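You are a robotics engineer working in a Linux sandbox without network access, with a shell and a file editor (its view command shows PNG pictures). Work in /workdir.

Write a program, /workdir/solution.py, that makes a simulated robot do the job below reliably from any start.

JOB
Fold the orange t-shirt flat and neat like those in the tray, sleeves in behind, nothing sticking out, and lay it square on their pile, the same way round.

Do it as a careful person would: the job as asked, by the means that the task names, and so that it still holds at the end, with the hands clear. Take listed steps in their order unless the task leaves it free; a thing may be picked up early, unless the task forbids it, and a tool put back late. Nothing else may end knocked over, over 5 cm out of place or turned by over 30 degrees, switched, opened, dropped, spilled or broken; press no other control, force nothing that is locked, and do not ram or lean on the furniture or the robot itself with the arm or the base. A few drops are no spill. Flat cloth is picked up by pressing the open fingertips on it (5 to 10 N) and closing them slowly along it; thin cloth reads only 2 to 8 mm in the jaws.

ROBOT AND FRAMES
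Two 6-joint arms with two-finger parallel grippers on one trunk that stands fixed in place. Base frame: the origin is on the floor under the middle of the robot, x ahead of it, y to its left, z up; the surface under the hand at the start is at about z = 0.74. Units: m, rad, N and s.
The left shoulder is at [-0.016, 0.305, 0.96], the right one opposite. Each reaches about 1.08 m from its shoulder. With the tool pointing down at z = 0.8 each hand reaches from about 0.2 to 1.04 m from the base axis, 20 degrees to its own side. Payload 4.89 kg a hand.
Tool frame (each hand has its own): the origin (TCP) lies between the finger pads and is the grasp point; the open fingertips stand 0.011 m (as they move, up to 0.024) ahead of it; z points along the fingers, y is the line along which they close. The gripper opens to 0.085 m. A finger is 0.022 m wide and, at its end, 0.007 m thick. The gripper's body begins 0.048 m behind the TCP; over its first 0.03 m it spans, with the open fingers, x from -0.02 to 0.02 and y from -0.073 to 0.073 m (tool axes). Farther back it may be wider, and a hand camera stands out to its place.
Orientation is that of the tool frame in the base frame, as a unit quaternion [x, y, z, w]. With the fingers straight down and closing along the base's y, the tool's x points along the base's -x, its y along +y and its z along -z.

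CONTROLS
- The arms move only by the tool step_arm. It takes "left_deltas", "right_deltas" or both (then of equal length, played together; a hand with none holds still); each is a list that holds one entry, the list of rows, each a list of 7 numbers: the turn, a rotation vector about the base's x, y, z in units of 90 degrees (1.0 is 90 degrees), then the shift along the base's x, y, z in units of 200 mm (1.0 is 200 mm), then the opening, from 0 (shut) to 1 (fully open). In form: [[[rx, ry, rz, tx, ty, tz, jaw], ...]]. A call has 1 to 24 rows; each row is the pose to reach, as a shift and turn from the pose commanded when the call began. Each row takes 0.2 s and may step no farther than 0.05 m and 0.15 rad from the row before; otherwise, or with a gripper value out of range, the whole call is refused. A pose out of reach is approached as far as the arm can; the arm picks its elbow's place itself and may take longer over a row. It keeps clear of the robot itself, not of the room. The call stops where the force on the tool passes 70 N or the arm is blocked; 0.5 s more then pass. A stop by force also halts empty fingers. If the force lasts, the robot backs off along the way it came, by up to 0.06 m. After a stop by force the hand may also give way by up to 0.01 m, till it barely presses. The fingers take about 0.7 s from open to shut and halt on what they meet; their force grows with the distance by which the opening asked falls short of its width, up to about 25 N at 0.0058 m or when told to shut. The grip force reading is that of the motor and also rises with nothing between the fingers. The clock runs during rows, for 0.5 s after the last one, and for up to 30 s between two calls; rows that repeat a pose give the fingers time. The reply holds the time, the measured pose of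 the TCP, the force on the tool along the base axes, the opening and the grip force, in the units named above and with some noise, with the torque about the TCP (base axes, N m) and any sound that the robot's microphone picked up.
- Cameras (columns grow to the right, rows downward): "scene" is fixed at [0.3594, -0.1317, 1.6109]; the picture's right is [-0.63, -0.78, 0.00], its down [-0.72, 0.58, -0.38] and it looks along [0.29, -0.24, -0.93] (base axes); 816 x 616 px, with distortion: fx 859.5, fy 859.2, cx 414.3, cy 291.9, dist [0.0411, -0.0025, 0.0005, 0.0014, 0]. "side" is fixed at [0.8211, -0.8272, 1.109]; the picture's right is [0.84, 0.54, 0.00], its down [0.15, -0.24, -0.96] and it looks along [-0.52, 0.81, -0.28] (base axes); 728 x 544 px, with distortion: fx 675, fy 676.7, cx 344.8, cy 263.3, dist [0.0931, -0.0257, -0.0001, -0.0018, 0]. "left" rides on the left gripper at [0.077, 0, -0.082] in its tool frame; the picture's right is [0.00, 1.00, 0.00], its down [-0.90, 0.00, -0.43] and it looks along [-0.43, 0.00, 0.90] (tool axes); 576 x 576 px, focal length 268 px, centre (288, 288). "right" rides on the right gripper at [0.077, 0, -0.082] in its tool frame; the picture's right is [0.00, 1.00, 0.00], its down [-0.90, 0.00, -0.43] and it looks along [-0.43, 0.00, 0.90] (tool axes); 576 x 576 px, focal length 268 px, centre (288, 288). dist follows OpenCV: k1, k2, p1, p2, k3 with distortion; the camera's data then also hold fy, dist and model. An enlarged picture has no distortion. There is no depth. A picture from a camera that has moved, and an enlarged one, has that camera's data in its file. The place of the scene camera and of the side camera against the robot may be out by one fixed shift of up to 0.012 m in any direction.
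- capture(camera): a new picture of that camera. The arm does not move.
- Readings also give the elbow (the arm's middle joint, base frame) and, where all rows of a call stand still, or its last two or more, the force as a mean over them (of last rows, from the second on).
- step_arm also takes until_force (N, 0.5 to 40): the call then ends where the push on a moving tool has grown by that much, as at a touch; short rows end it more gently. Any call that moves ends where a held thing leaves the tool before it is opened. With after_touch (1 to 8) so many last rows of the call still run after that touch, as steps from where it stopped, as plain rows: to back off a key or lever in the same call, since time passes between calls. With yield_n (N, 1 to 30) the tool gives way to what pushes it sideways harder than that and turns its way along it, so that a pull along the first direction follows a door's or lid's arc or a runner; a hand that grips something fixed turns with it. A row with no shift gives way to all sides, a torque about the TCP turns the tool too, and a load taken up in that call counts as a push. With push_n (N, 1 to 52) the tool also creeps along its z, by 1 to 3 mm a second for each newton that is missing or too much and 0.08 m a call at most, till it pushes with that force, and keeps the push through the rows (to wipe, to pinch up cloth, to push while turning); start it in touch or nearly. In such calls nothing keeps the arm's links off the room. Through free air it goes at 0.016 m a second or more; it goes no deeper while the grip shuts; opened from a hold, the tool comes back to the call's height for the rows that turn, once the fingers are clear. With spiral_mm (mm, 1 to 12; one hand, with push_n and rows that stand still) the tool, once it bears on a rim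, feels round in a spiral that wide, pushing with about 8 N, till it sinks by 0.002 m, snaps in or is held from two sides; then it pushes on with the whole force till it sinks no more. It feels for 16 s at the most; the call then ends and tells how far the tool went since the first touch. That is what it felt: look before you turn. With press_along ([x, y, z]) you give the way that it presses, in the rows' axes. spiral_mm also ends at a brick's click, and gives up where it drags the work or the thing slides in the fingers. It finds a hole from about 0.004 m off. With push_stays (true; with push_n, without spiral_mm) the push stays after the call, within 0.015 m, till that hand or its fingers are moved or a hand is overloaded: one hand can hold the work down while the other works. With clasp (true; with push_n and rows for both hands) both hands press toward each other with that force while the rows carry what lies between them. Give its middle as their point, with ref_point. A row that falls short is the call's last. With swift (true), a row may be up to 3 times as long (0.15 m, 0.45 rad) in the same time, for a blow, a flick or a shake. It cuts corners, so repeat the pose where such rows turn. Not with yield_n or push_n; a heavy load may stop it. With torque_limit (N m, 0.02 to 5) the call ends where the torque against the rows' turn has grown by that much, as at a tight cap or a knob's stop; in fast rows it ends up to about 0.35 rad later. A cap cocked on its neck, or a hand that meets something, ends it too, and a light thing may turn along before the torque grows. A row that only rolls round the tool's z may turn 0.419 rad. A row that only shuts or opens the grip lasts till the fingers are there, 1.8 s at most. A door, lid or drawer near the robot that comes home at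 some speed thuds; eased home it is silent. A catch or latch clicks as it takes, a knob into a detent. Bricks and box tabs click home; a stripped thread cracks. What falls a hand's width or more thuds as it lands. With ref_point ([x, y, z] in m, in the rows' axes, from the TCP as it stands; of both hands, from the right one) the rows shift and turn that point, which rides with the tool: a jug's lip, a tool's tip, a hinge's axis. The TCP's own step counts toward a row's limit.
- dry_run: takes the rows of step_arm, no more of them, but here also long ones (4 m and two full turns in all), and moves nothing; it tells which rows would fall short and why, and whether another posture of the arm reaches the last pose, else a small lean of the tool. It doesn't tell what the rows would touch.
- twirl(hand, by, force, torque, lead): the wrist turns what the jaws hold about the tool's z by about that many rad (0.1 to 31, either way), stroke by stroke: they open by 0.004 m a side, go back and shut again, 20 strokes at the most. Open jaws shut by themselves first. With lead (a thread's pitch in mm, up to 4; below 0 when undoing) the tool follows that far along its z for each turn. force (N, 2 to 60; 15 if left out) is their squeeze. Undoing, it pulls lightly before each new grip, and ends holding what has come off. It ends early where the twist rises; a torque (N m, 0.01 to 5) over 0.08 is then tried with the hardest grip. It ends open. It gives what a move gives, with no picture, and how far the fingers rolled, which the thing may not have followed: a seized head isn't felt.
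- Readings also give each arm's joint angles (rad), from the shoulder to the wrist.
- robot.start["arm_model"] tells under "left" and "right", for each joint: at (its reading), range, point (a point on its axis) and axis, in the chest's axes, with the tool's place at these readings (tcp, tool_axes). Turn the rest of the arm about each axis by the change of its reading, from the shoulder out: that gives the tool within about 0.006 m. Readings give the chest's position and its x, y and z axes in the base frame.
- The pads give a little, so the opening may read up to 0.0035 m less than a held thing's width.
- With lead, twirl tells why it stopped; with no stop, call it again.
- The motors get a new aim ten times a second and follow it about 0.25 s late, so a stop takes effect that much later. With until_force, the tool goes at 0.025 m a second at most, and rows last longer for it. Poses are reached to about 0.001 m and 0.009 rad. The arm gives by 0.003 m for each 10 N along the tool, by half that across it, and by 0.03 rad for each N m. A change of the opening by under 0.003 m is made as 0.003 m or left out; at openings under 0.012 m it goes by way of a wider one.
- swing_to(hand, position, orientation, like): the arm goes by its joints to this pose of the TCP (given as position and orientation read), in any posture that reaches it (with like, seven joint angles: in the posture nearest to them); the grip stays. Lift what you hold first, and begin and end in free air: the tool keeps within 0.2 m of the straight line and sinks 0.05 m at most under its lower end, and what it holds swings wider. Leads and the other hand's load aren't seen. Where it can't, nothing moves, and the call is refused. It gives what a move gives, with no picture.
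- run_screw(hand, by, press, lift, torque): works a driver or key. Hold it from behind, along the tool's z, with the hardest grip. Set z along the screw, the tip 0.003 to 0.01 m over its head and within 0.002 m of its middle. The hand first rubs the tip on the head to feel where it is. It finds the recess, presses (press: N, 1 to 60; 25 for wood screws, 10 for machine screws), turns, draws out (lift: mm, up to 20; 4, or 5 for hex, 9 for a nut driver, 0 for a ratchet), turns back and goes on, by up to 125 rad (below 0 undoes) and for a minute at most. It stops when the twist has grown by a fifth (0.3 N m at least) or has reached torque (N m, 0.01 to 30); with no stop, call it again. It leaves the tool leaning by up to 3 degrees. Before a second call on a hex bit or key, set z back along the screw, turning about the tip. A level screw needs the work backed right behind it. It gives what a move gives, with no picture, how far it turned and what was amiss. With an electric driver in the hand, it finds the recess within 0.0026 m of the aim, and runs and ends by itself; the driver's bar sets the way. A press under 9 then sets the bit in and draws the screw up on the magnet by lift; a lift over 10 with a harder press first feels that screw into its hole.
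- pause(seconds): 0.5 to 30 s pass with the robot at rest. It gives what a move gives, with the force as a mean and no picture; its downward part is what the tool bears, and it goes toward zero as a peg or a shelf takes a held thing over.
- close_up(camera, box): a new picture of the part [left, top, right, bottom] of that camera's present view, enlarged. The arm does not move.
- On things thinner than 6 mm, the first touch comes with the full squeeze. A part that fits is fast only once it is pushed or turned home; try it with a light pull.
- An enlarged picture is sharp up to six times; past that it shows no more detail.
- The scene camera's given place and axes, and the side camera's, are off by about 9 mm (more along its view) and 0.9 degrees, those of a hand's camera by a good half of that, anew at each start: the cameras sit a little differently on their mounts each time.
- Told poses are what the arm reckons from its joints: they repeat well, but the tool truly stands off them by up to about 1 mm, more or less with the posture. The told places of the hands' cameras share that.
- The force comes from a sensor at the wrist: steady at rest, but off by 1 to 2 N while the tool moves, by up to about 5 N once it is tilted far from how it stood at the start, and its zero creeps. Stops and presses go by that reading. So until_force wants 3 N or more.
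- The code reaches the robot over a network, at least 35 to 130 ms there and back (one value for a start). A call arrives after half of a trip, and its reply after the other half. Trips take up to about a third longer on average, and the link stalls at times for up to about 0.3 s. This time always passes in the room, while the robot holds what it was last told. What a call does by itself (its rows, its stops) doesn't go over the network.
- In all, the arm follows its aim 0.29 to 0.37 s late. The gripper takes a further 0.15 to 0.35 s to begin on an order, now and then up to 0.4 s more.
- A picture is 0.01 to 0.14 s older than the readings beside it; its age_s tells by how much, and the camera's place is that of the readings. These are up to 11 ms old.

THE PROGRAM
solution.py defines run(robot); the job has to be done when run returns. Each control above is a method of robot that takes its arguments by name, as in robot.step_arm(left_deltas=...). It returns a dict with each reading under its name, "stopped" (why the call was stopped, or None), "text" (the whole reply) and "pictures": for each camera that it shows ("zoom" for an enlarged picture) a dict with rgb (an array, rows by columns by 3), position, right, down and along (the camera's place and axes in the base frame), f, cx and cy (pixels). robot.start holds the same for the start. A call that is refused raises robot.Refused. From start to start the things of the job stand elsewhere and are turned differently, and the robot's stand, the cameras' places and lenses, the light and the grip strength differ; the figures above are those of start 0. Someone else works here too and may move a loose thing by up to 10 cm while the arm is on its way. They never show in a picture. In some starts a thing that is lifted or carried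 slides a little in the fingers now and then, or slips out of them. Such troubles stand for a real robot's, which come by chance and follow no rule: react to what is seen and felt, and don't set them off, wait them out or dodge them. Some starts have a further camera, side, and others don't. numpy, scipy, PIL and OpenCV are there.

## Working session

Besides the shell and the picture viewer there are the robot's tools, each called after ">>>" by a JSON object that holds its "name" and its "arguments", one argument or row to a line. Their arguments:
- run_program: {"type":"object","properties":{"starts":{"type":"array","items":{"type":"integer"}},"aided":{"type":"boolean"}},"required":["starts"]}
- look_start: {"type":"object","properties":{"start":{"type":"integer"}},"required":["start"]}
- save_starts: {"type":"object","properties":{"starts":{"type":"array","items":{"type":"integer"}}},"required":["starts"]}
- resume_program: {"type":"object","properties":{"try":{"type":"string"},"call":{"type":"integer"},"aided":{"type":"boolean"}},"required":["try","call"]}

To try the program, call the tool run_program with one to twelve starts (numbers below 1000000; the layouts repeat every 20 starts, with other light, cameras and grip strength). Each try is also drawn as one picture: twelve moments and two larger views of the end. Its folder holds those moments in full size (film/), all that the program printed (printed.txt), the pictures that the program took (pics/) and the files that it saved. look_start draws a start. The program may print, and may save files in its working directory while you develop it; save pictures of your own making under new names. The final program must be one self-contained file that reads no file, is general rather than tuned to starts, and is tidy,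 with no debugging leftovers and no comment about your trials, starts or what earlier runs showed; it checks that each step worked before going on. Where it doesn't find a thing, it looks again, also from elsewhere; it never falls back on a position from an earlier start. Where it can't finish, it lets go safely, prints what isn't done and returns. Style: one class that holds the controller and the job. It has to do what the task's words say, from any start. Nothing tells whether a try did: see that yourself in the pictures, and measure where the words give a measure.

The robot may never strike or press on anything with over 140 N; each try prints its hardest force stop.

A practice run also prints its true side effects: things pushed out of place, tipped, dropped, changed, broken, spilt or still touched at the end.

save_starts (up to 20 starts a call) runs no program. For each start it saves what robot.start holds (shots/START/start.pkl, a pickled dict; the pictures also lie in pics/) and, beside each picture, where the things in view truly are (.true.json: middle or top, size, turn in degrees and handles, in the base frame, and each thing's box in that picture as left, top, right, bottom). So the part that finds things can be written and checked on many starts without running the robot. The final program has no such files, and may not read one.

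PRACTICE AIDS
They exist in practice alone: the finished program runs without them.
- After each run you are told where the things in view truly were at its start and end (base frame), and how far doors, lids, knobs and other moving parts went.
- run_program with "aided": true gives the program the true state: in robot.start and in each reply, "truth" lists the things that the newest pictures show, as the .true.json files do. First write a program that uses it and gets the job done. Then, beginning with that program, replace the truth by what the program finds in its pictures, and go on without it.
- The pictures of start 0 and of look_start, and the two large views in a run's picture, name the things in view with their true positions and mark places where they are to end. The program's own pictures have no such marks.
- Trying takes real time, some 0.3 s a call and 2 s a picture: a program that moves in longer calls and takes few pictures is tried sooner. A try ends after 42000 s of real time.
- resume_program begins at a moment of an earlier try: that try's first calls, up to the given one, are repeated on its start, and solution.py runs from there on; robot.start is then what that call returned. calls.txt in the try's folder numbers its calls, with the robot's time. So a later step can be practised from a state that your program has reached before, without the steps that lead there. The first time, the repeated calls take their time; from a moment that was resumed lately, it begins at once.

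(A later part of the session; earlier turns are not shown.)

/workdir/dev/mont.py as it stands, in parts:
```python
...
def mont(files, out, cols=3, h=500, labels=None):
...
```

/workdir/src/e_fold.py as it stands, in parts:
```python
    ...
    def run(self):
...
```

```bash
cd /workdir; cat src/d_spread.py src/e_fold.py src/z_dev.py
```

```text
    # ------------------------------------------------------------------ spreading

    def plan_lay(self, half_span, footprint, drags, travel):
        """Where the hands end a lay and the way that they drag.

        footprint holds the cloth's points as (ahead of the hands' middle, to its left); drags are the ways to try.
        """
        ends = np.stack(np.meshgrid(np.arange(0.2, 1.1, 0.015), np.arange(-0.8, 0.2, 0.015)), -1).reshape(-1, 2)
        best = (np.inf,)
        for drag in drags:
            cloth = ends[:, None] + placed(np.array([0, 0, drag]), footprint)
            crowding = 3 * np.maximum(0, 0.03 - sampled(self.room, cloth)) + np.maximum(0, 0.02 - sampled(self.edge, cloth))
            cost = crowding.max(1) + 3 * crowding.mean(1)
            across = heading(wrap(drag, np.pi) + np.pi / 2) * half_span
            for hand in HANDS:
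                end = ends - INWARD[hand] * across
                for xy, h in ((end, 0.02), (end - travel * heading(drag), travel)):
                    cost += 20 * np.maximum(0, self.strain(hand, xy, h))
                cost += 5 * np.maximum(0, 0.06 - sampled(self.room, end))
            cost += 5 * np.maximum(0, self.strain("right", cloth, 0.0)).max(1)
            cost += 0.1 * length_of(cloth.mean(1) - self.shoulder["left"][:2]) + 0.01 * abs(wrap(drag, np.pi))
            for i in np.argsort(cost)[:60:6]:
                if cost[i] < best[0]:
                    gap = min(self.clearance({hand: dict(xy=middle - INWARD[hand] * across, h=h, lean=np.zeros(2), yaw=wrap(drag, np.pi))
                                              for hand in HANDS})
                              for middle, h in ((ends[i], 0.02), (ends[i] - travel * heading(drag), travel - 0.03)))
                    best = min(best, (cost[i] + 20 * max(0.0, 0.03 - gap), ends[i], drag), key=lambda plan: plan[0])
        return best

    def lane(self):
        """The left and right end of a free stretch of table that both arms reach."""
        middles = np.stack(np.meshgrid(np.arange(0.3, 0.9, 0.02), np.arange(-0.6, 0.1, 0.02)), -1).reshape(-1, 2)
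        ground = middles[:, None] + np.array(list(itertools.product((-0.1, 0.1), np.linspace(-0.3, 0.3, 7))))
        cost = np.maximum(0, 0.02 - np.minimum(sampled(self.edge, ground), sampled(self.room, ground))).mean(1)
        cost += np.maximum(0, self.strain("right", ground, 0.0)).mean(1) + 0.02 * length_of(middles - self.shoulder["left"][:2])
        middle = middles[cost.argmin()]
        return middle + (0, 0.3), middle - (0, 0.3)

    def two_grips(self, first, second):
        """The better way to share two grips (xy, closing, outward) between the hands, with its cost."""
        choices = []
        for pair in ((first, second), (second, first)):
            spots = {hand: self.grip(hand, xy, closing, wrap(-INWARD[hand] * np.pi / 2 - outward))
                     for hand, (xy, closing, outward) in zip(HANDS, pair)}
            gap = min(self.clearance({hand: dict(spot, h=h) for hand, spot in spots.items()}) for h in (0.0, 0.14))
            cost = 20 * max(0.0, 0.03 - gap) + 2 * max(0.0, pair[1][0][1] - pair[0][0][1])
            for hand, spot in spots.items():
                cost += max(0.0, self.reach(hand, spot["xy"], 0.0)[1]) + 20 * max(0.0, self.strain(hand, spot["xy"], 0.0))
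                cost += 20 * max(0.0, 0.01 - sampled(self.edge, spot["xy"])) + 20 * max(0.0, 0.04 - sampled(self.room, spot["xy"]))
            choices.append((cost, spots, {hand: grip[2] for hand, grip in zip(HANDS, pair)}))
        return min(choices, key=lambda choice: choice[0])

    def lay(self, outward, plan, drop, span=None, speed=0.3):
        """Hang the shirt from both hands, pull it taut, and draw it down onto the table.

        outward gives the way that each held part pointed when it was pinched.  Returns the two places let go.
        """
        _, end, drag = plan
        line, travel = wrap(drag, np.pi) + np.pi / 2, 1.12 * drop
        half = (span or length_of(self.at["left"]["xy"] - self.at["right"]["xy"])) / 2
        start = end - travel * heading(drag)

        def both(middle, **rest):
            return {hand: dict(rest, xy=middle - INWARD[hand] * half * heading(line)) for hand in HANDS}

        lift = {}
        for hand, spot in both(start, h=drop + 0.03, lean=(0, 0)).items():
            turn = wrap(line + (np.pi if hand == "right" else 0) - outward[hand])
            pan = self.reach(hand, spot["xy"], 0)[0]
            lift[hand] = [dict(h=0.15, speed=0.35), dict(spot, yaw=np.clip(self.at[hand]["yaw"] + turn, pan - TWIST, pan + TWIST), speed=0.45)]
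        self.move(lift)
        self.check_hold(HANDS)
        half = 0.31 if span is None else span / 2 + 0.02
        self.move({hand: [dict(spot, speed=0.08)] for hand, spot in both(start).items()}, until_force=3)
        self.check_hold(HANDS)
        half = length_of(self.at["left"]["xy"] - self.at["right"]["xy"]) / 2 - 0.003
        self.hanging(2 * half)
        low, last = both(end - 0.04 * heading(drag), h=0.035, speed=speed), both(end, speed=0.2)
        heights = {hand: 0.012 + 0.03 * max(0.0, self.reach(hand, last[hand]["xy"], 0.0)[1]) for hand in HANDS}
        self.move({hand: [low[hand], dict(last[hand], h=heights[hand])] + off for hand, off in self.release(heights).items()})
        self.park()
        return [last[hand]["xy"] for hand in HANDS]

    def hanging(self, span):
        pass

    def by_tips(self, view):
        """Hang the shirt from a tip and let the other hand take the tip that trails, until it is held by two far ones."""
        points, ends = view["points"], self.lane()
        reachable = -5 * np.maximum(0, self.strain("right", points, 0.0))
        xy, way = self.tip(points, length_of(points - points.mean(0)) + reachable)
        holder, taker = "right", "left"
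        self.pinch({holder: self.grip(holder, xy, way + np.pi / 2, wrap(-np.pi / 2 - way))})
        for turn in range(4):
            sense = -INWARD[holder]
            start = ends[0] if holder == "right" else ends[1] + (0, 0.15)
            while self.strain(holder, start, 0.6) > -0.05 and holder == "left":
                start = start + (0, 0.02)
            end = start + (0, sense * 0.55)
            pan = self.reach(holder, end, 0)[0]
            yaw = np.clip(self.at[holder]["yaw"] + wrap(sense * np.pi / 2 - way), pan - 2.4, pan + 2.4)
            self.move({holder: [dict(h=0.15, speed=0.4), dict(xy=start, h=0.6, yaw=yaw, speed=0.55), dict(rows=2),
                                dict(xy=end, h=0.1, speed=0.36)]})
            self.check_hold([holder])
            view = self.flatten(self.photo(taker, start + (0.03, sense * 0.12), 0.36, self.reach(taker, start, 0)[0]))
            points = points_of(self.cloth_in(view))
            if len(points) < 200:
                raise RuntimeError("the trailing tip was not seen")
            xy, way = self.tip(points, length_of(points - end))
            if self.strain(taker, xy, 0.0) > -0.02:
                raise RuntimeError("the trailing tip is out of reach")
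            self.pinch({taker: self.grip(taker, xy, way + np.pi / 2, wrap(-sense * np.pi / 2 - way))})
            if turn and length_of(xy - end) > 0.36 or turn == 3:
                break
            self.move(self.release({holder: 0.1}))
            if holder == "left":
                self.park()
            else:
                self.move({"right": [dict(xy=ends[1] - (0, 0.15), h=0.35, jaw=1, speed=0.7)]})
            holder, taker = taker, holder
        footprint = [(0, -0.27), (0, 0.27), (-0.15, -0.24), (-0.15, 0.24), (-0.3, -0.1), (-0.3, 0.1)]
        plan = self.plan_lay(0.27, footprint, np.pi + np.radians(np.arange(-30, 31, 10)), 0.36)
        return self.lay({taker: way, holder: sense * np.pi / 2}, plan, 0.34)

    def by_corner(self, view, held):
        """Hold the shirt by the corner that trailed and by one of the two ends that it was laid by."""
        points = view["points"]
        line = np.append(np.mean(held, axis=0), bearing(held[0] - held[1]))
        corner, way = self.tip(points, abs(within(line, points)[:, 1]))
        choices = []
        for end in held:
            xy, outward = self.tip(points, points @ heading(bearing(end - points.mean(0))) - 0.3 * length_of(points - end))
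            cost, spots, ways = self.two_grips((corner, way + np.pi / 2, way), (xy, outward + np.pi / 2, outward))
            choices.append((cost + 3 * length_of(xy - corner) + 10 * max(0.0, 0.16 - length_of(xy - corner)), cost, spots, ways))
        _, cost, spots, ways = min(choices, key=lambda choice: choice[0])
        if cost > 1.0:
            raise RuntimeError("the corners are out of reach")
        self.pinch(spots)
        footprint = list(itertools.product(np.linspace(0, -0.45, 4), (-0.2, 0, 0.2)))
        drags = np.radians([*range(-30, 31, 10), *range(150, 211, 10)])
        return self.lay(ways, self.plan_lay(0.2, footprint, drags, 0.52), 0.48)

    def edge_grips(self, view, frame, edge):
        """The two grips at the hem's corners or at the shoulders."""
        local, grips = within(frame, view["points"]), []
        for side in (1, -1):
            outward = frame[2] + side * np.pi / 2
            if edge == "hem":
                score = side * local[:, 1] - local[:, 0] - 0.3 * length_of(local - (0, side * HALF_WIDTH))
                xy, way = self.tip(view["points"], score, 0.028)
                grips.append((xy, way + np.pi / 2, outward))
            else:
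                strip = local[abs(local[:, 1] - side * 0.15) < 0.012]
                grips.append((placed(frame, (strip[:, 0].max(initial=0.3) - 0.018, side * 0.15)), outward, outward))
        return grips

    def by_edge(self, view, frame, face_up, edges):
        """Lay an open shirt out anew by its hem or its shoulders, face down if that can be done."""
        outline = np.vstack([mirrored(BODY + SLEEVE[1:3]), mirrored([(u, HALF_WIDTH) for u in (0.07, 0.14, 0.21)])])
        choices = []
        for rank, edge in enumerate(edges):
            cost, spots, ways = self.two_grips(*self.edge_grips(view, frame, edge))
            if cost > 1.0:
                continue
            held_at, sense = (0.02, -1) if edge == "hem" else (0.415, 1)
            footprint = np.column_stack([sense * (outline[:, 0] - held_at), outline[:, 1]])
            drop = -footprint[:, 0].min()
            line = bearing(spots["left"]["xy"] - spots["right"]["xy"])
            leading = frame[2] + (np.pi if edge == "hem" else 0)
            same_face = 0.0 if np.sin(line - leading) > 0 else np.pi
            for flip in (False, True):
                drags = same_face + np.pi * flip + np.radians(np.arange(-40, 41, 10))
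                plan = self.plan_lay(0.155, footprint, drags, 1.12 * drop)
                choices.append((cost + 0.6 * rank + 2 * plan[0] + 1.0 * (face_up != flip), edge, spots, ways, plan, drop))
        if not choices:
            return None
        _, edge, spots, ways, plan, drop = min(choices, key=lambda choice: choice[0])
        self.pinch(spots)
        span = length_of(spots["left"]["xy"] - spots["right"]["xy"])
        return edge, self.lay(ways, plan, drop, span - 0.01 if span > 0.27 else None, 0.24)

    def judge(self, view):
        """The frame of the shirt, how much of its body is spread, its smaller sleeve's share, and whether it is face up."""
        frame = self.fit_shirt(view)
        body = drawn(placed(frame, mirrored(BODY)))
        spread = area(body & view["cloth"]) / area(body)
        beside = within(frame, points_of(view["cloth"] & ~morphed(body, cv2.MORPH_DILATE, 0.008)))
        sleeves = min(np.sum(side * beside[:, 1] > 0.15) for side in (1, -1)) * CELL ** 2 / cv2.contourArea(np.float32(SLEEVE))
        return frame, spread, sleeves, area(self.print_in(view, view["cloth"])) > 0.0005

    def spread(self):
        """Work on the shirt until it lies flat and face down; returns the last look and the shirt's frame."""
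        last, held = None, None
        for _ in range(9):
            view = self.look(points_of(self.survey()).mean(0))
            frame, spread, sleeves, face_up = self.judge(view)
            if self.ready(view, frame, spread, sleeves, face_up, last):
                return view, self.true_up(frame, view["points"])
            done = None
            if spread > 0.7:
                done = self.by_edge(view, frame, face_up, ("shoulders", "hem") if spread > 0.88 and last != "shoulders" else ("hem", "shoulders"))
            if done:
                last, held = done
            elif last in ("tips", "corner"):
                last, held = "corner" if last == "tips" else "second corner", self.by_corner(view, held)
            else:
                last, held = "tips", self.by_tips(view)
        raise RuntimeError("the shirt could not be spread")

    def ready(self, view, frame, spread, sleeves, face_up, last):
        return spread > 0.93 and sleeves > 0.4 and not face_up

    # ------------------------------------------------------------------ folding (variants)

    def carry_over(self, xy, target, mode, via=None, land=0.012):
        way, distance = bearing(target - xy), length_of(target - xy)
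        kind, pre, lean, jaw = mode
        pan = self.reach("right", xy, 0)[0]
        slide = np.zeros(2)
        if kind == "B":
            spot = dict(self.grip("right", xy, 0), yaw=pan + np.clip(wrap(way - pan), -TWIST, TWIST))
        elif kind == "A":
            spot, slide = self.grip("right", xy, way), 0.0425 * jaw * heading(way)
        else:
            spot = self.grip("right", xy, kind)
        spot.update(jaw=jaw, lean=-pre * heading(way))
        self.pinch({"right": spot}, slide)
        xy, target = xy + slide, target - slide
        path = [dict(h=0.015, speed=0.1), dict(xy=via, h=0.02, speed=0.2)] if via is not None else []
        xy = xy if via is None else via
        distance = length_of(target - xy)
        low = land + (0.014 * lean if kind == "A" else 0.008 * lean)
        for share, rise in ((0.15, 0.25), (0.5, 0.38), (0.85, 0.22), (1, 0)):
            path.append(dict(xy=xy + share * (target - xy), h=max(low, rise * distance + 0.008), speed=0.24,
                             lean=(share * (lean + pre) - pre) * heading(way)))
        ahead = heading(way)
        path += [dict(xy=target + 0.002 * ahead, jaw=0.42, rows=3, speed=0.2), dict(xy=target + 0.004 * ahead, rows=2, speed=0.2),
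                 dict(xy=target + 0.05 * ahead, h=low + 0.05, speed=0.15), dict(h=0.14, speed=0.4)]
        self.move({"right": path})

    def fold(self, view, frame, size):
        half = size[1] / 2 + 0.002
        V = self.variant
        for k, side in enumerate((1, -1)):
            local = within(frame, view["points"])
            edge = abs(np.median([(side * local[abs(local[:, 0] - u) < 0.004, 1]).max(initial=0) for u in (0.03, 0.06, 0.1)]))
            end, way = self.tip(view["points"], side * local[:, 1] + 0.35 * local[:, 0] - 5 * (local[:, 0] < 0.2), 0.02)
            cuff = np.array([CUFF[0] - 0.012, side * (CUFF[1] - 0.018)])
            off = length_of(within(frame, end) - cuff)
            self.log("cuff", side, np.round(within(frame, end), 3), "edge %.3f" % edge)
            self.carry_over(end, placed(frame, (cuff[0], 2 * side * half - cuff[1])), ("B", 0.0, 0.6, 0.55),
                            via=placed(frame, cuff) if off > 0.04 else None)
            self.show(placed(frame, (0.24, 0)), "cuff")
            mode = V["hem"][k]
            if mode[0] == "A":
                point = (0.018, side * (edge - 0.03 + 0.0425 * mode[3]))
            elif mode[0] == "B":
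                point = (0.028, side * (edge - 0.012))
            else:
                point = (0.018, side * (edge - 0.018))
                mode = (frame[2] + side * np.pi / 4,) + mode[1:]
            self.carry_over(placed(frame, point), placed(frame, (point[0], 2 * side * half - point[1])), mode)
            view = self.show(placed(frame, (0.24, 0)), "hem")
        local = within(frame, view["points"])
        top = local[:, 0].max()
        neck = local[abs(local[:, 1]) < 0.012, 0].max()
        self.log("strip top %.3f neck %.3f" % (top, neck))
        mode = V["half"]
        if mode == "two":
            mode = ("B", 0.4, 0.7, 0.45)
            if self.half_two(frame, local, top):
                mode = None
        if mode:
            u = neck - (0.013 if mode[0] == "B" else 0.036 - 0.0425 * mode[3])
            self.carry_over(placed(frame, (u, 0)), placed(frame, (top - u - 0.005, 0)), mode, land=0.018)
        return self.show(placed(frame, (0.12, 0)), "half")

    def half_two(self, frame, local, top):
        left = 1 if np.cos(frame[2]) > 0 else -1
        way = frame[2] + np.pi
        spots, targets = {}, {}
        for hand, side in zip(HANDS, (left, -left)):
            u = local[abs(local[:, 1] - side * 0.08) < 0.01, 0].max() - 0.014
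            xy, targets[hand] = placed(frame, (u, side * 0.08)), placed(frame, (top - u - 0.005, side * 0.08))
            pan = self.reach(hand, xy, 0)[0]
            spots[hand] = dict(self.grip(hand, xy, way + np.pi / 2), jaw=0.45)
            if max(self.strain(hand, xy, 0), self.strain(hand, targets[hand], 0)) > -0.01:
                return False
        ends = {hand: dict(spot, xy=targets[hand], h=0.02, lean=0.4 * heading(way)) for hand, spot in spots.items()}
        gap = min(self.clearance(spots), self.clearance(ends))
        self.log("two-handed half fold, gap %.3f" % gap)
        if gap < 0.005:
            return False
        self.pinch(spots)
        paths, ahead = {}, heading(way)
        for hand, spot in spots.items():
            xy, target = spot["xy"], targets[hand]
            paths[hand] = [dict(xy=xy + share * (target - xy), h=max(0.024, rise * 0.44 + 0.008), speed=0.24, lean=0.4 * share * ahead)
                           for share, rise in ((0.15, 0.25), (0.5, 0.38), (0.85, 0.22), (1, 0))]
            paths[hand] += [dict(xy=target + 0.002 * ahead, jaw=0.42, rows=3, speed=0.2), dict(xy=target + 0.004 * ahead, rows=2, speed=0.2),
                            dict(xy=target + 0.02 * ahead, h=0.07, speed=0.15), dict(h=0.14, speed=0.4)]
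        self.move(paths)
        self.park()
        return True

    def stack(self, view, toward_collar):
        pile, size = self.find_pile()
        frame, packet = self.box(view["cloth"], toward_collar)
        self.log("packet", np.round(frame, 3), np.round(packet, 3), "pile", np.round(pile, 3), np.round(size, 3))
        kind, unpinch, at_fold = self.variant["stack"]
        if at_fold:
            frame, pile = frame + (0, 0, np.pi), pile + (0, 0, np.pi)
        local = within(frame, view["points"])
        front = local[abs(local[:, 1]) < 0.012, 0].max()
        turn = wrap(pile[2] - frame[2])
        jaw = 0.55
        u = front - (0.032 if kind == "A" else 0.02)
        xy = placed(frame, (u, 0))
        spot = self.grip("right", xy, frame[2] + (0 if kind == "A" else np.pi / 2), turn)
        slide = -0.0425 * jaw * heading(frame[2]) * (kind == "A")
        spot.update(h=0.006, jaw=jaw)
        self.pinch({"right": spot}, slide)
        u -= length_of(slide)
        drop = u + packet[0] / 2
        top = self.pile_top
        self.move({"right": [dict(xy=placed(frame, (u - 0.3 * drop, 0)), h=0.6 * drop, speed=0.2),
                             dict(xy=placed(frame, (u - 0.8 * drop, 0)), h=drop + top + 0.04, speed=0.2),
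                             dict(xy=placed(pile, (u - drop - 0.025, 0)), yaw=spot["yaw"] + turn, speed=0.24), dict(rows=3, speed=0.24)]})
        self.check_hold(["right"])
        self.snap("right"); self.extra()
        target = placed(pile, (u, 0))
        self.move({"right": [dict(xy=placed(pile, (u - drop - 0.015, 0)), h=drop + top + 0.015, speed=0.2),
                             dict(xy=placed(pile, (u - 0.03, 0)), h=top + 0.04, speed=0.16), dict(xy=target, h=top + 0.016, speed=0.1)]})
        self.snap("right"); self.extra()
        back = length_of(slide) * heading(pile[2])
        if unpinch:
            position, rot = self.sent["right"]
            rows = [(position + np.append(back * s + 0.0012 * (i % 2) * heading(pile[2] + 1.57), 0), rot, jaw * s)
                    for i, s in enumerate([0] * 5 + [0.2, 0.4, 0.6, 0.8, 1, 1, 1])]
            self.play({"right": rows}, push_n=3)
            self.move({"right": [dict(h=top + 0.12, speed=0.15)]})
        else:
            self.move({"right": [dict(xy=target + back + 0.002, jaw=jaw, rows=4, speed=0.2), dict(h=top + 0.02, rows=2, speed=0.2), dict(h=top + 0.12, speed=0.15)]})

    def run(self):
        self.park()
        self.survey()
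        spot = points_of((self.edge > 0.08) & (self.room > 0.06))
        shirt = points_of(self.survey()).mean(0)
        self.feel_table(spot[np.argmin(abs(length_of(spot - shirt) - 0.24) + np.maximum(0, self.strain("right", spot, 0) + 0.1) + 0.1 * spot[:, 0])])
        self.calibrate()
        pile, size = self.find_pile()
        for _ in range(4):
            try:
                view, frame = self.spread()
                break
            except RuntimeError as trouble:
                self.log("TROUBLE", trouble)
                self.let_go()
        else:
            return
        view = self.fold(view, frame, size)
        self.stack(view, frame[2] + np.pi)
        self.final(pile)

    def let_go(self):
        holding = [hand for hand in HANDS if self.at[hand]["jaw"] < 0.1]
        if holding:
            self.move({hand: [dict(h=min(self.at[hand]["h"], 0.12), speed=0.3)] for hand in holding})
            self.move(self.release({hand: self.at[hand]["h"] for hand in holding}))
        self.park()


import os, time, json, pickle, traceback
A0, B0, B1, D0 = ("A", 0.0, 0.6, 0.4), ("B", 0.0, 0.7, 0.5), ("B", 0.4, 0.7, 0.5), ("D", 0.0, 0.0, 0.55)
HA, HB = ("A", 0.0, 0.6, 0.45), ("B", 0.4, 0.7, 0.45)
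VARIANTS = [dict(hem=h, half=f, stack=s) for h, f, s in [
    ((B0, A0), HA, ("A", 0, 0)), ((B1, D0), "two", ("A", 1, 0)), ((A0, B1), HB, ("B", 1, 0)), ((D0, B0), HB, ("A", 0, 1)),
    ((B1, A0), "two", ("A", 0, 0)), ((B0, D0), HA, ("B", 0, 0)), ((A0, B0), HB, ("A", 1, 0)), ((D0, B1), HA, ("A", 1, 1)),
    ((B1, B0), "two", ("B", 1, 0)), ((B0, B1), HB, ("A", 0, 0)), ((B1, A0), HA, ("A", 1, 0)), ((B0, D0), "two", ("B", 0, 1))]]

class Tap:
    def __init__(self, robot, dev): self.r, self.d, self.start, self.Refused = robot, dev, robot.start, robot.Refused
    def __getattr__(self, name):
        def call(**kw):
            d = self.d
            try: r = getattr(self.r, name)(**kw)
            except self.r.Refused as e:
                d.log("REFUSED", name, e)
                if "press_along" not in kw: raise
                kw.pop("press_along"); r = getattr(self.r, name)(**kw)
            d.calls += 1
            if name in ("capture", "close_up"):
                d.truth = {t["name"]: t for t in r.get("truth", [])[::-1]}
                d.pic = d.npic = d.npic + 1
                k, p = next(iter(r["pictures"].items()))
                if d.save: cv2.imwrite("p%03d.jpg" % d.npic, p["rgb"][..., ::-1], [1, 93])
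                t = d.truth.get("orange t-shirt")
                d.meta.append(dict(n=d.npic, call=d.calls, cam=k, stage=d.stage, truth=d.truth, mount=d.mount, table=d.table, **{a: b for a, b in p.items() if a != "rgb"}))
            else:
                dt = r["time"] - d.now; d.now = r["time"]
                n = len(next(v for k, v in kw.items() if "deltas" in k)[0]) if name == "step_arm" else 0
                d.log("  #%d %s rows %d dt %.1f %s" % (d.calls, ",".join(k[:7] for k in kw), n, dt, (r["stopped"] or "")[:90]),
                      *["| %s %s w%.4f F%s" % (h[0], np.round(r[h + "_position"], 3).tolist(), r[h + "_width"], np.round(r[h + "_wrist_force"], 1).tolist()) for h in HANDS if h + "_deltas" in kw])
            return r
        return call

class Dev(ShirtFolder):
    save = True
    def __init__(self, robot):
        self.t0 = time.time(); self.now = 0; self.calls = self.npic = 0; self.meta = []; self.stage = "start"; self.truth = {}
        self.number = int(os.getcwd().split("start")[-1].split("_")[0])
        self.variant = VARIANTS[self.number % 12]; self.file = open("log.txt", "w"); self.lays = 0
        super().__init__(Tap(robot, self))
    def log(self, *a):
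        print("[%6.1f %5.0f]" % (self.now, time.time() - self.t0), *a, file=self.file, flush=True)
    def tee(self):
        t = self.truth.get("orange t-shirt")
        return t and "corners %s neck %s open %s top %s" % (t["own_corners"], t["neck"], t["lies_open"], t["top_z"])
    def mark(self, tag):
        self.meta[-1]["tag"] = tag; self.log("PIC", self.npic, tag, self.tee())
        with open("meta.pkl", "wb") as f: pickle.dump(dict(meta=self.meta, tint=self.tint), f)
    def show(self, xy, tag):
        view = self.look(xy, 0.45); self.mark(tag); return view
    def extra(self):
        for cam in ("side", "scene"):
            if cam in self.robot.start["pictures"]: self.robot.capture(camera=cam); self.mark("extra")
    def hovering(self, spots):
        for hand in spots: self.snap(hand); self.meta[-1]["spot"] = spots[hand]; self.mark("hover")
    def hanging(self, span):
        self.log("span %.3f" % span)
        if "side" in self.robot.start["pictures"]: self.robot.capture(camera="side"); self.mark("hang")
    def judge(self, view):
        out = super().judge(view); self.mark("judge"); self.meta[-1]["judge"] = out
        self.log("JUDGE frame", np.round(out[0], 3), "spread %.3f sleeves %.2f up %d area %.4f" % (*out[1:], area(view["cloth"]))); return out
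    def ready(self, view, frame, spread, sleeves, face_up, last):
        if time.time() - self.t0 > 4300 and (face_up or spread < 0.85): raise SystemError("out of time")
        if time.time() - self.t0 > 4300: return True
        self.lays += last in ("hem", "shoulders")
        return not face_up and (spread > 0.93 and sleeves > 0.4 or self.lays >= 3 and spread > 0.85)
    def calibrate(self):
        try: fit = super().calibrate()
        except RuntimeError as e: self.log("CALFAIL", e); return
        self.log("CAL", np.round(np.degrees(fit.x[:3]), 2), np.round(fit.x[3:] * 1000, 1), "n", len(fit.fun[:-6]) // 2, "res", np.round(fit.fun[:-6], 1).tolist(), "table %.4f" % self.table)
    def find_pile(self):
        out = super().find_pile(); self.mark("pile"); t = self.truth.get("folded club shirt")
        self.log("PILE", np.round(out[0][:2], 3), "%.1f" % np.degrees(out[0][2]), np.round(out[1], 3), t and (t["centre"], t["yaw"])); return out
    def final(self, pile):
        self.photo("right", pile[:2] + (0.03, 0), 0.36); self.mark("final")
        self.photo("right", pile[:2], 0.22, -1.57); self.mark("final"); self.extra()
    def plan_lay(self, *a):
        out = super().plan_lay(*a); self.log("plan cost %.3f end %s drag %.0f" % (out[0], np.round(out[1], 3), np.degrees(out[2]))); return out
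def _stage(name):
    def wrapped(self, *a, **k):
        self.stage = name; self.log("STAGE", name, *[x for x in a if isinstance(x, tuple)]); out = getattr(ShirtFolder, name)(self, *a, **k)
        if name == "by_edge": self.log("did", out and out[0])
        return out
    setattr(Dev, name, wrapped)
for _n in ("by_tips", "by_corner", "by_edge", "fold", "stack", "carry_over"): _stage(_n)

def run(robot):
    d = Dev(robot)
    try: d.run()
    except Exception as e:
        d.log(traceback.format_exc()); print("CRASH", repr(e)[:150])
    with open("meta.pkl", "wb") as f: pickle.dump(dict(meta=d.meta, tint=d.tint), f)
```

```bash
cd /workdir; ls runs; ls runs/009_start1 | head -80 | tr '\n' ' '; cat dev/mont.py dev/show.py dev/geo.py
```

```text
002_start4
003_start4
004_start4
005_start11
005_start12
005_start14
005_start9
006_start0
006_start1
006_start10
006_start11
006_start2
006_start3
006_start4
006_start5
006_start6
006_start7
006_start8
006_start9
007_start0
008_start1
009_start1
009_start11
009_start12
009_start15
009_start2
009_start31
009_start34
009_start4
009_start5
009_start6
009_start8
009_start9
calls.txt film film.png log.txt meta.pkl p001.jpg p002.jpg p003.jpg p004.jpg p005.jpg p006.jpg p007.jpg p008.jpg p009.jpg p010.jpg p011.jpg p012.jpg p013.jpg p014.jpg p015.jpg p016.jpg p017.jpg p018.jpg p019.jpg p020.jpg p021.jpg p022.jpg p023.jpg p024.jpg p025.jpg p026.jpg p027.jpg p028.jpg p029.jpg p030.jpg p031.jpg p032.jpg p033.jpg p034.jpg p035.jpg p036.jpg p037.jpg p038.jpg p039.jpg p040.jpg p041.jpg p042.jpg p043.jpg p044.jpg p045.jpg p046.jpg p047.jpg p048.jpg p049.jpg p050.jpg p051.jpg p052.jpg p053.jpg p054.jpg p055.jpg p056.jpg p057.jpg p058.jpg p059.jpg p060.jpg p061.jpg p062.jpg p063.jpg p064.jpg p065.jpg p066.jpg pics printed.txt solution.py import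 sys, cv2, numpy as np, os
def mont(files, out, cols=3, h=500, labels=None):
    ims=[]
    for k,f in enumerate(files):
        im=cv2.imread(f) if isinstance(f,str) else f
        s=h/im.shape[0]; im=cv2.resize(im,(int(im.shape[1]*s),h),interpolation=cv2.INTER_AREA if s<1 else cv2.INTER_CUBIC)
        lab=labels[k] if labels else (os.path.basename(f)[:-4] if isinstance(f,str) else '')
        cv2.putText(im,lab,(4,16),0,0.5,(0,255,255),1); ims.append(im)
    rows=[np.hstack(ims[i:i+cols]) for i in range(0,len(ims),cols)]
    W=max(r.shape[1] for r in rows)
    cv2.imwrite(out,np.vstack([np.pad(r,((0,0),(0,W-r.shape[1]),(0,0))) for r in rows]))
if __name__=='__main__':
    mont(sys.argv[4:],sys.argv[1],int(sys.argv[2]),int(sys.argv[3]))
import sys, glob, os
sys.path.insert(0,'/workdir/dev')
from mont import mont
d=sys.argv[1]; lo=int(sys.argv[2]) if len(sys.argv)>2 else 1; hi=int(sys.argv[3]) if len(sys.argv)>3 else 9999
fs=[f for f in sorted(glob.glob(d+'/pics/*.png')) if lo<=int(os.path.basename(f).split('_')[0])<=hi]
mont(fs,sys.argv[6] if len(sys.argv)>6 else '/workdir/view/a.png',int(sys.argv[4]) if len(sys.argv)>4 else 5,int(sys.argv[5]) if len(sys.argv)>5 else 340)
import numpy as np, cv2
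def project(pic, P):
    d = np.asarray(P, float) - pic['position']
    z = d @ pic['along']; z = np.where(z > 1e-3, z, np.nan)
    x = d @ pic['right'] / z; y = d @ pic['down'] / z
    if 'dist' in pic:
        k1, k2, p1, p2, k3 = pic['dist']; r2 = x * x + y * y
        g = 1 + r2 * (k1 + r2 * (k2 + r2 * k3))
        x, y = x * g + 2 * p1 * x * y + p2 * (r2 + 2 * x * x), y * g + p1 * (r2 + 2 * y * y) + 2 * p2 * x * y
    return np.stack([pic['f'] * x + pic['cx'], pic.get('fy', pic['f']) * y + pic['cy']], -1)
def ortho(pic, x0=0.1, x1=1.2, y0=-1.2, y1=0.3, res=0.002, z=0.742):
    """rows: x from far to near; columns: y from left to right"""
    X, Y = np.meshgrid(np.arange(x1, x0, -res), np.arange(y1, y0, -res), indexing='ij')
    uv = np.nan_to_num(project(pic, np.stack([X, Y, np.full_like(X, z)], -1)), nan=-9).astype(np.float32) - 0.5
    return cv2.remap(pic['rgb'], uv[..., 0], uv[..., 1], cv2.INTER_LINEAR)
def grid(im, x0=0.1, x1=1.2, y0=-1.2, y1=0.3, res=0.002):
    im = im.copy()
    for x in np.arange(np.ceil(x0 * 10) / 10, x1, 0.1):
        r = int(round((x1 - x) / res)); cv2.line(im, (0, r), (8, r), (255, 255, 255)); cv2.putText(im, '%.1f' % x, (10, r + 4), 0, 0.4, (255, 255, 0))
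        for y in np.arange(np.ceil(y0 * 10) / 10, y1, 0.1):
            cv2.circle(im, (int(round((y1 - y) / res)), r), 1, (255, 255, 255), -1)
    for y in np.arange(np.ceil(y0 * 10) / 10, y1, 0.1):
        c = int(round((y1 - y) / res)); cv2.putText(im, '%.1f' % y, (c - 12, im.shape[0] - 4), 0, 0.4, (255, 255, 0))
    return im
```

```bash
cd /workdir; for s in 1 9; do echo == $s; grep -v "^\[.*\]   #" runs/009_start$s/log.txt | cut -c1-200 | grep -v "PIC .* hover" | head -70; done
```

```text
== 1
[  47.3    65] CAL [-0.4   0.37 -0.54] [-3.500e+00 -7.000e-01 -4.000e-01  4.090e+02 -6.839e+02  7.869e+02] n 8 res [0.1, 1.1, -0.7, 0.0, 0.6, 0.8, -1.2, -0.2, 0.2, -0.5, 1.3, -0.1, -1.3, -1.6, 0.9, 0.
[  50.8    70] PIC 19 pile corners [[0.542, -0.335, 0.742], [0.466, -0.353, 0.741], [0.444, -0.232, 0.741], [0.522, -0.403, 0.743]] neck [0.37, -0.277, 0.741] open 0.17 top 0.868
[  50.8    70] PILE [ 0.429 -0.687] 13.0 [0.224 0.201] ([0.432, -0.684, 0.776], -75.0)
[  62.3    87] PIC 24 judge corners [[0.542, -0.335, 0.742], [0.466, -0.353, 0.741], [0.444, -0.232, 0.741], [0.522, -0.403, 0.743]] neck [0.37, -0.277, 0.741] open 0.17 top 0.868
[  62.3    87] JUDGE frame [ 0.218 -0.328  0.   ] spread 0.187 sleeves 0.00 up 0 area 0.0298
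[  62.3    87] STAGE by_tips
[ 102.5  1440] plan cost 0.101 end [ 0.53  -0.395] drag 210
[ 107.8  1530] span 0.520
[ 107.8  1533] PIC 30 hang corners [[1.001, -0.44, 1.07], [0.853, -0.2, 0.873], [0.713, 0.046, 1.111], [0.993, -0.441, 1.112]] neck [0.85, -0.203, 1.023] open 0.17 top 1.126
[ 124.7  1598] PIC 35 judge corners [[0.694, -0.621, 0.743], [0.727, -0.291, 0.742], [0.391, -0.175, 0.742], [0.658, -0.632, 0.756]] neck [0.587, -0.37, 0.742] open 0.44 top 0.78
[ 124.7  1598] JUDGE frame [ 0.335 -0.328  5.979] spread 0.466 sleeves 0.00 up 0 area 0.0750
[ 124.7  1598] STAGE by_corner
[ 133.3  1652] plan cost 0.201 end [ 0.995 -0.335] drag 20
[ 138.2  1714] span 0.384
[ 138.2  1717] PIC 38 hang corners [[0.56, -0.75, 0.935], [0.561, -0.714, 1.248], [0.418, -0.324, 1.244], [0.499, -0.466, 0.8]] neck [0.433, -0.354, 1.016] open 0.12 top 1.271
[ 155.9  1802] PIC 43 judge corners [[0.804, -0.693, 0.743], [1.029, -0.525, 0.666], [1.006, -0.195, 0.742], [0.547, -0.422, 0.748]] neck [0.726, -0.203, 0.742] open 0.92 top 0.768
[ 155.9  1802] JUDGE frame [ 0.946 -0.608  2.084] spread 0.932 sleeves 0.60 up 1 area 0.1668
[ 155.9  1802] STAGE by_edge ('shoulders', 'hem')
[ 155.9  1802] plan cost 0.152 end [ 0.32  -0.095] drag 200
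[ 155.9  1802] plan cost 0.137 end [ 0.905 -0.32 ] drag 390
[ 165.6  1863] TROUBLE the left hand holds no cloth
[ 181.8  1905] PIC 50 judge corners [[0.804, -0.693, 0.744], [1.031, -0.52, 0.667], [0.989, -0.172, 0.742], [0.549, -0.418, 0.748]] neck [0.71, -0.207, 0.742] open 0.93 top 0.764
[ 181.8  1905] JUDGE frame [ 0.951 -0.601  2.126] spread 0.943 sleeves 0.62 up 1 area 0.1684
[ 181.8  1905] STAGE by_edge ('shoulders', 'hem')
[ 181.8  1905] plan cost 0.152 end [ 0.335 -0.11 ] drag 200
[ 181.8  1906] plan cost 0.139 end [ 0.92  -0.335] drag 390
[ 191.4  1951] TROUBLE the left hand holds no cloth
[ 207.5  1993] PIC 57 judge corners [[0.804, -0.695, 0.744], [1.032, -0.517, 0.667], [0.982, -0.165, 0.742], [0.55, -0.416, 0.748]] neck [0.703, -0.209, 0.742] open 0.93 top 0.762
[ 207.5  1993] JUDGE frame [ 0.95  -0.6    2.145] spread 0.943 sleeves 0.53 up 1 area 0.1689
[ 207.5  1993] STAGE by_edge ('shoulders', 'hem')
[ 207.5  1993] plan cost 0.152 end [ 0.32  -0.095] drag 200
[ 207.5  1993] plan cost 0.137 end [ 0.905 -0.32 ] drag 390
[ 218.3  2044] TROUBLE the left hand holds no cloth
[ 235.6  2086] PIC 64 judge corners [[0.806, -0.696, 0.744], [1.032, -0.514, 0.669], [0.976, -0.161, 0.743], [0.553, -0.405, 0.747]] neck [0.696, -0.211, 0.742] open 0.93 top 0.761
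[ 235.6  2086] JUDGE frame [ 0.949 -0.599  2.161] spread 0.945 sleeves 0.42 up 1 area 0.1689
[ 235.6  2086] STAGE by_edge ('shoulders', 'hem')
[ 235.6  2086] plan cost 0.151 end [ 0.32  -0.095] drag 200
[ 235.6  2087] plan cost 0.135 end [ 0.905 -0.32 ] drag 390
[ 244.6  2118] TROUBLE the left hand holds no cloth
== 9
[  45.0    58] CAL [ 0.06 -0.11  0.24] [ 2.600e+00  0.000e+00 -3.000e-01  5.053e+02 -7.761e+02  7.852e+02] n 8 res [0.8, -0.3, -0.0, -0.1, 0.8, -0.4, -0.8, 0.5, 0.2, -0.1, -1.2, 0.6, -1.1, -0.2, 1.0, 
[  49.4    64] PIC 19 pile corners [[0.498, -0.356, 0.742], [0.574, -0.337, 0.741], [0.595, -0.458, 0.741], [0.518, -0.287, 0.743]] neck [0.67, -0.413, 0.741] open 0.17 top 0.868
[  49.4    64] PILE [ 0.526 -0.782] 4.1 [0.225 0.202] ([0.529, -0.78, 0.776], -83.0)
[  61.0    79] PIC 24 judge corners [[0.498, -0.356, 0.742], [0.574, -0.337, 0.741], [0.595, -0.458, 0.741], [0.518, -0.287, 0.743]] neck [0.67, -0.413, 0.741] open 0.17 top 0.868
[  61.0    79] JUDGE frame [ 0.329 -0.362  0.   ] spread 0.190 sleeves 0.00 up 0 area 0.0303
[  61.0    79] STAGE by_tips
[  98.1  1460] plan cost 0.079 end [ 0.38  -0.185] drag 190
[ 104.0  1552] span 0.523
[ 104.0  1555] PIC 30 hang corners [[0.801, -0.385, 1.114], [0.767, -0.173, 0.91], [0.718, 0.111, 1.096], [0.76, -0.258, 1.115]] neck [0.707, 0.02, 1.082] open 0.2 top 1.147
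[ 120.2  1627] PIC 35 judge corners [[0.416, -0.43, 0.76], [0.573, -0.196, 0.752], [0.35, 0.046, 0.751], [0.381, -0.31, 0.744]] neck [0.36, -0.032, 0.742] open 0.35 top 0.787
[ 120.2  1627] JUDGE frame [ 0.285 -0.369  1.076] spread 0.374 sleeves 0.00 up 0 area 0.0605
[ 120.2  1627] STAGE by_corner
[ 128.8  1681] plan cost 0.108 end [ 0.86 -0.41] drag 0
[ 133.8  1750] span 0.294
[ 133.8  1752] PIC 38 hang corners [[0.323, -0.559, 1.268], [0.321, -0.243, 1.258], [0.272, -0.231, 0.901], [0.276, -0.553, 0.937]] neck [0.297, -0.423, 0.829] open 0.13 top 1.274
[ 153.0  1814] PIC 43 judge corners [[0.856, -0.544, 0.742], [0.868, -0.243, 0.742], [0.554, -0.188, 0.748], [0.592, -0.593, 0.742]] neck [0.428, -0.388, 0.742] open 0.78 top 0.777
[ 153.0  1814] JUDGE frame [ 0.888 -0.377  3.157] spread 0.896 sleeves 0.11 up 1 area 0.1475
[ 153.0  1814] STAGE by_edge ('shoulders', 'hem')
[ 153.0  1814] plan cost 0.090 end [ 0.47 -0.32] drag 220
[ 153.0  1815] plan cost 0.160 end [ 0.785 -0.35 ] drag 370
[ 164.9  1897] span 0.307
[ 164.9  1899] PIC 46 hang corners [[0.397, -0.595, 0.775], [0.327, -0.278, 0.783], [0.286, -0.233, 1.113], [0.327, -0.617, 1.122]] neck [0.288, -0.439, 1.184] open 0.17 top 1.203
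[ 172.7  1959] did shoulders
[ 182.4  1968] PIC 51 judge corners [[0.446, -0.59, 0.746], [0.393, -0.267, 0.75], [0.694, -0.167, 0.75], [0.761, -0.532, 0.768]] neck [0.742, -0.357, 0.746] open 0.76 top 0.774
[ 182.4  1968] JUDGE frame [ 0.397 -0.438  0.215] spread 0.864 sleeves 0.12 up 0 area 0.1431
[ 182.4  1968] STAGE by_edge ('hem', 'shoulders')
[ 182.4  1968] plan cost 0.113 end [ 0.38  -0.395] drag 190
[ 182.4  1968] plan cost 0.194 end [ 0.755 -0.095] drag 400
[ 182.4  1968] plan cost 0.167 end [ 0.785 -0.35 ] drag 10
[ 182.4  1969] plan cost 0.090 end [ 0.47 -0.32] drag 220
[ 196.9  2080] span 0.303
[ 196.9  2082] PIC 54 hang corners [[0.888, -0.474, 1.225], [0.825, -0.14, 1.22], [0.842, -0.151, 0.906], [0.954, -0.468, 0.867]] neck [0.898, -0.287, 0.804] open 0.12 top 1.239
[ 204.8  2142] did hem
[ 216.0  2154] PIC 59 judge corners [[0.385, -0.556, 0.747], [0.326, -0.237, 0.754], [0.626, -0.19, 0.76], [0.769, -0.549, 0.754]] neck [0.809, -0.304, 0.742] open 0.87 top 0.773
[ 216.0  2154] JUDGE frame [ 0.361 -0.392  0.188] spread 0.964 sleeves 0.14 up 0 area 0.1634
[ 216.0  2154] STAGE by_edge ('shoulders', 'hem')
[ 216.0  2154] plan cost 0.167 end [ 0.785 -0.35 ] drag 10
[ 216.0  2154] plan cost 0.090 end [ 0.47 -0.32] drag 220
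[ 216.0  2154] plan cost 0.118 end [ 0.38  -0.395] drag 190
[ 216.0  2154] plan cost 0.196 end [ 0.755 -0.08 ] drag 400
[ 221.6  2161] TROUBLE a move was stopped: stopped in row 5 (left hand): the force on the tool passed its limit at 90 N (the readings are from after the stop); the commanded pose is now the measured o
[ 236.9  2174] PIC 66 judge corners [[0.385, -0.556, 0.747], [0.326, -0.237, 0.754], [0.626, -0.19, 0.76], [0.769, -0.549, 0.754]] neck [0.809, -0.304, 0.742] open 0.86 top 0.773
[ 236.9  2174] JUDGE frame [ 0.361 -0.392  0.185] spread 0.964 sleeves 0.15 up 0 area 0.1637
[ 236.9  2174] STAGE by_edge ('shoulders', 'hem')
[ 236.9  2174] plan cost 0.150 end [ 0.785 -0.35 ] drag 10
[ 236.9  2174] plan cost 0.090 end [ 0.47 -0.32] drag 220
[ 236.9  2175] plan cost 0.112 end [ 0.38  -0.395] drag 190
[ 236.9  2175] plan cost 0.158 end [ 0.755 -0.08 ] drag 400
[ 246.2  2220] TROUBLE the left hand holds no cloth
[ 263.8  2263] PIC 73 judge corners [[0.384, -0.556, 0.747], [0.33, -0.233, 0.754], [0.635, -0.197, 0.758], [0.767, -0.555, 0.752]] neck [0.815, -0.316, 0.742] open 0.87 top 0.774
[ 263.8  2263] JUDGE frame [ 0.364 -0.394  0.172] spread 0.973 sleeves 0.15 up 0 area 0.1643
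[ 263.8  2263] STAGE by_edge ('shoulders', 'hem')
[ 263.8  2263] plan cost 0.147 end [ 0.815 -0.32 ] drag 20
[ 263.8  2263] plan cost 0.090 end [ 0.47 -0.32] drag 220
[ 263.8  2263] plan cost 0.102 end [ 0.38  -0.395] drag 190
[ 263.8  2263] plan cost 0.130 end [ 0.755 -0.08 ] drag 400
[ 273.6  2306] TROUBLE the left hand holds no cloth
[ 290.5  2342] PIC 80 judge corners [[0.382, -0.556, 0.747], [0.335, -0.23, 0.753], [0.641, -0.202, 0.758], [0.764, -0.562, 0.752]] neck [0.82, -0.327, 0.742] open 0.88 top 0.774
[ 290.5  2342] JUDGE frame [ 0.361 -0.391  6.423] spread 0.973 sleeves 0.13 up 0 area 0.1651
[ 290.5  2342] STAGE by_edge ('shoulders', 'hem')
[ 290.5  2342] plan cost 0.147 end [ 0.785 -0.335] drag 10
[ 290.5  2342] plan cost 0.090 end [ 0.47 -0.32] drag 220
[ 290.5  2342] plan cost 0.102 end [ 0.38  -0.395] drag 190
[ 290.5  2342] plan cost 0.138 end [ 0.755 -0.08 ] drag 400
[ 300.3  2384] TROUBLE the left hand holds no cloth
```

```bash
cd /workdir; cat > dev/tags.py <<'EOF'
"""tags.py out cols h tag[,tag] run [run..]  : montage of tagged pictures (raw, cropped for hand cameras); run may be run:lo:hi"""
import sys, pickle, cv2, numpy as np
sys.path.insert(0,'/workdir/dev')
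from mont import mont
out, cols, h, tags = sys.argv[1], int(sys.argv[2]), int(sys.argv[3]), sys.argv[4].split(',')
ims, labs = [], []
for r in sys.argv[5:]:
    p = r.split(':'); lo = int(p[1]) if len(p) > 1 else 0; hi = int(p[2]) if len(p) > 2 else 9999
    d = '/workdir/runs/' + p[0]
    for m in pickle.load(open(d + '/meta.pkl', 'rb'))['meta']:
        if (m.get('tag') in tags or tags == ['all']) and lo <= m['n'] <= hi:
            im = cv2.imread('%s/p%03d.jpg' % (d, m['n']))
            if m['cam'] in ('left', 'right') and m.get('tag') != 'hover': im = im[0:440, 40:536]
            ims.append(im); labs.append('%s #%d %s %s' % (p[0].split('start')[-1], m['n'], m.get('tag', ''), m['cam'][0]))
mont(ims, out, cols, h, labs)
EOF
python3 dev/tags.py view/a.png 4 420 judge 009_start1:30:51 009_start9:30:66 009_start2:30
```

```text
(no output)
```

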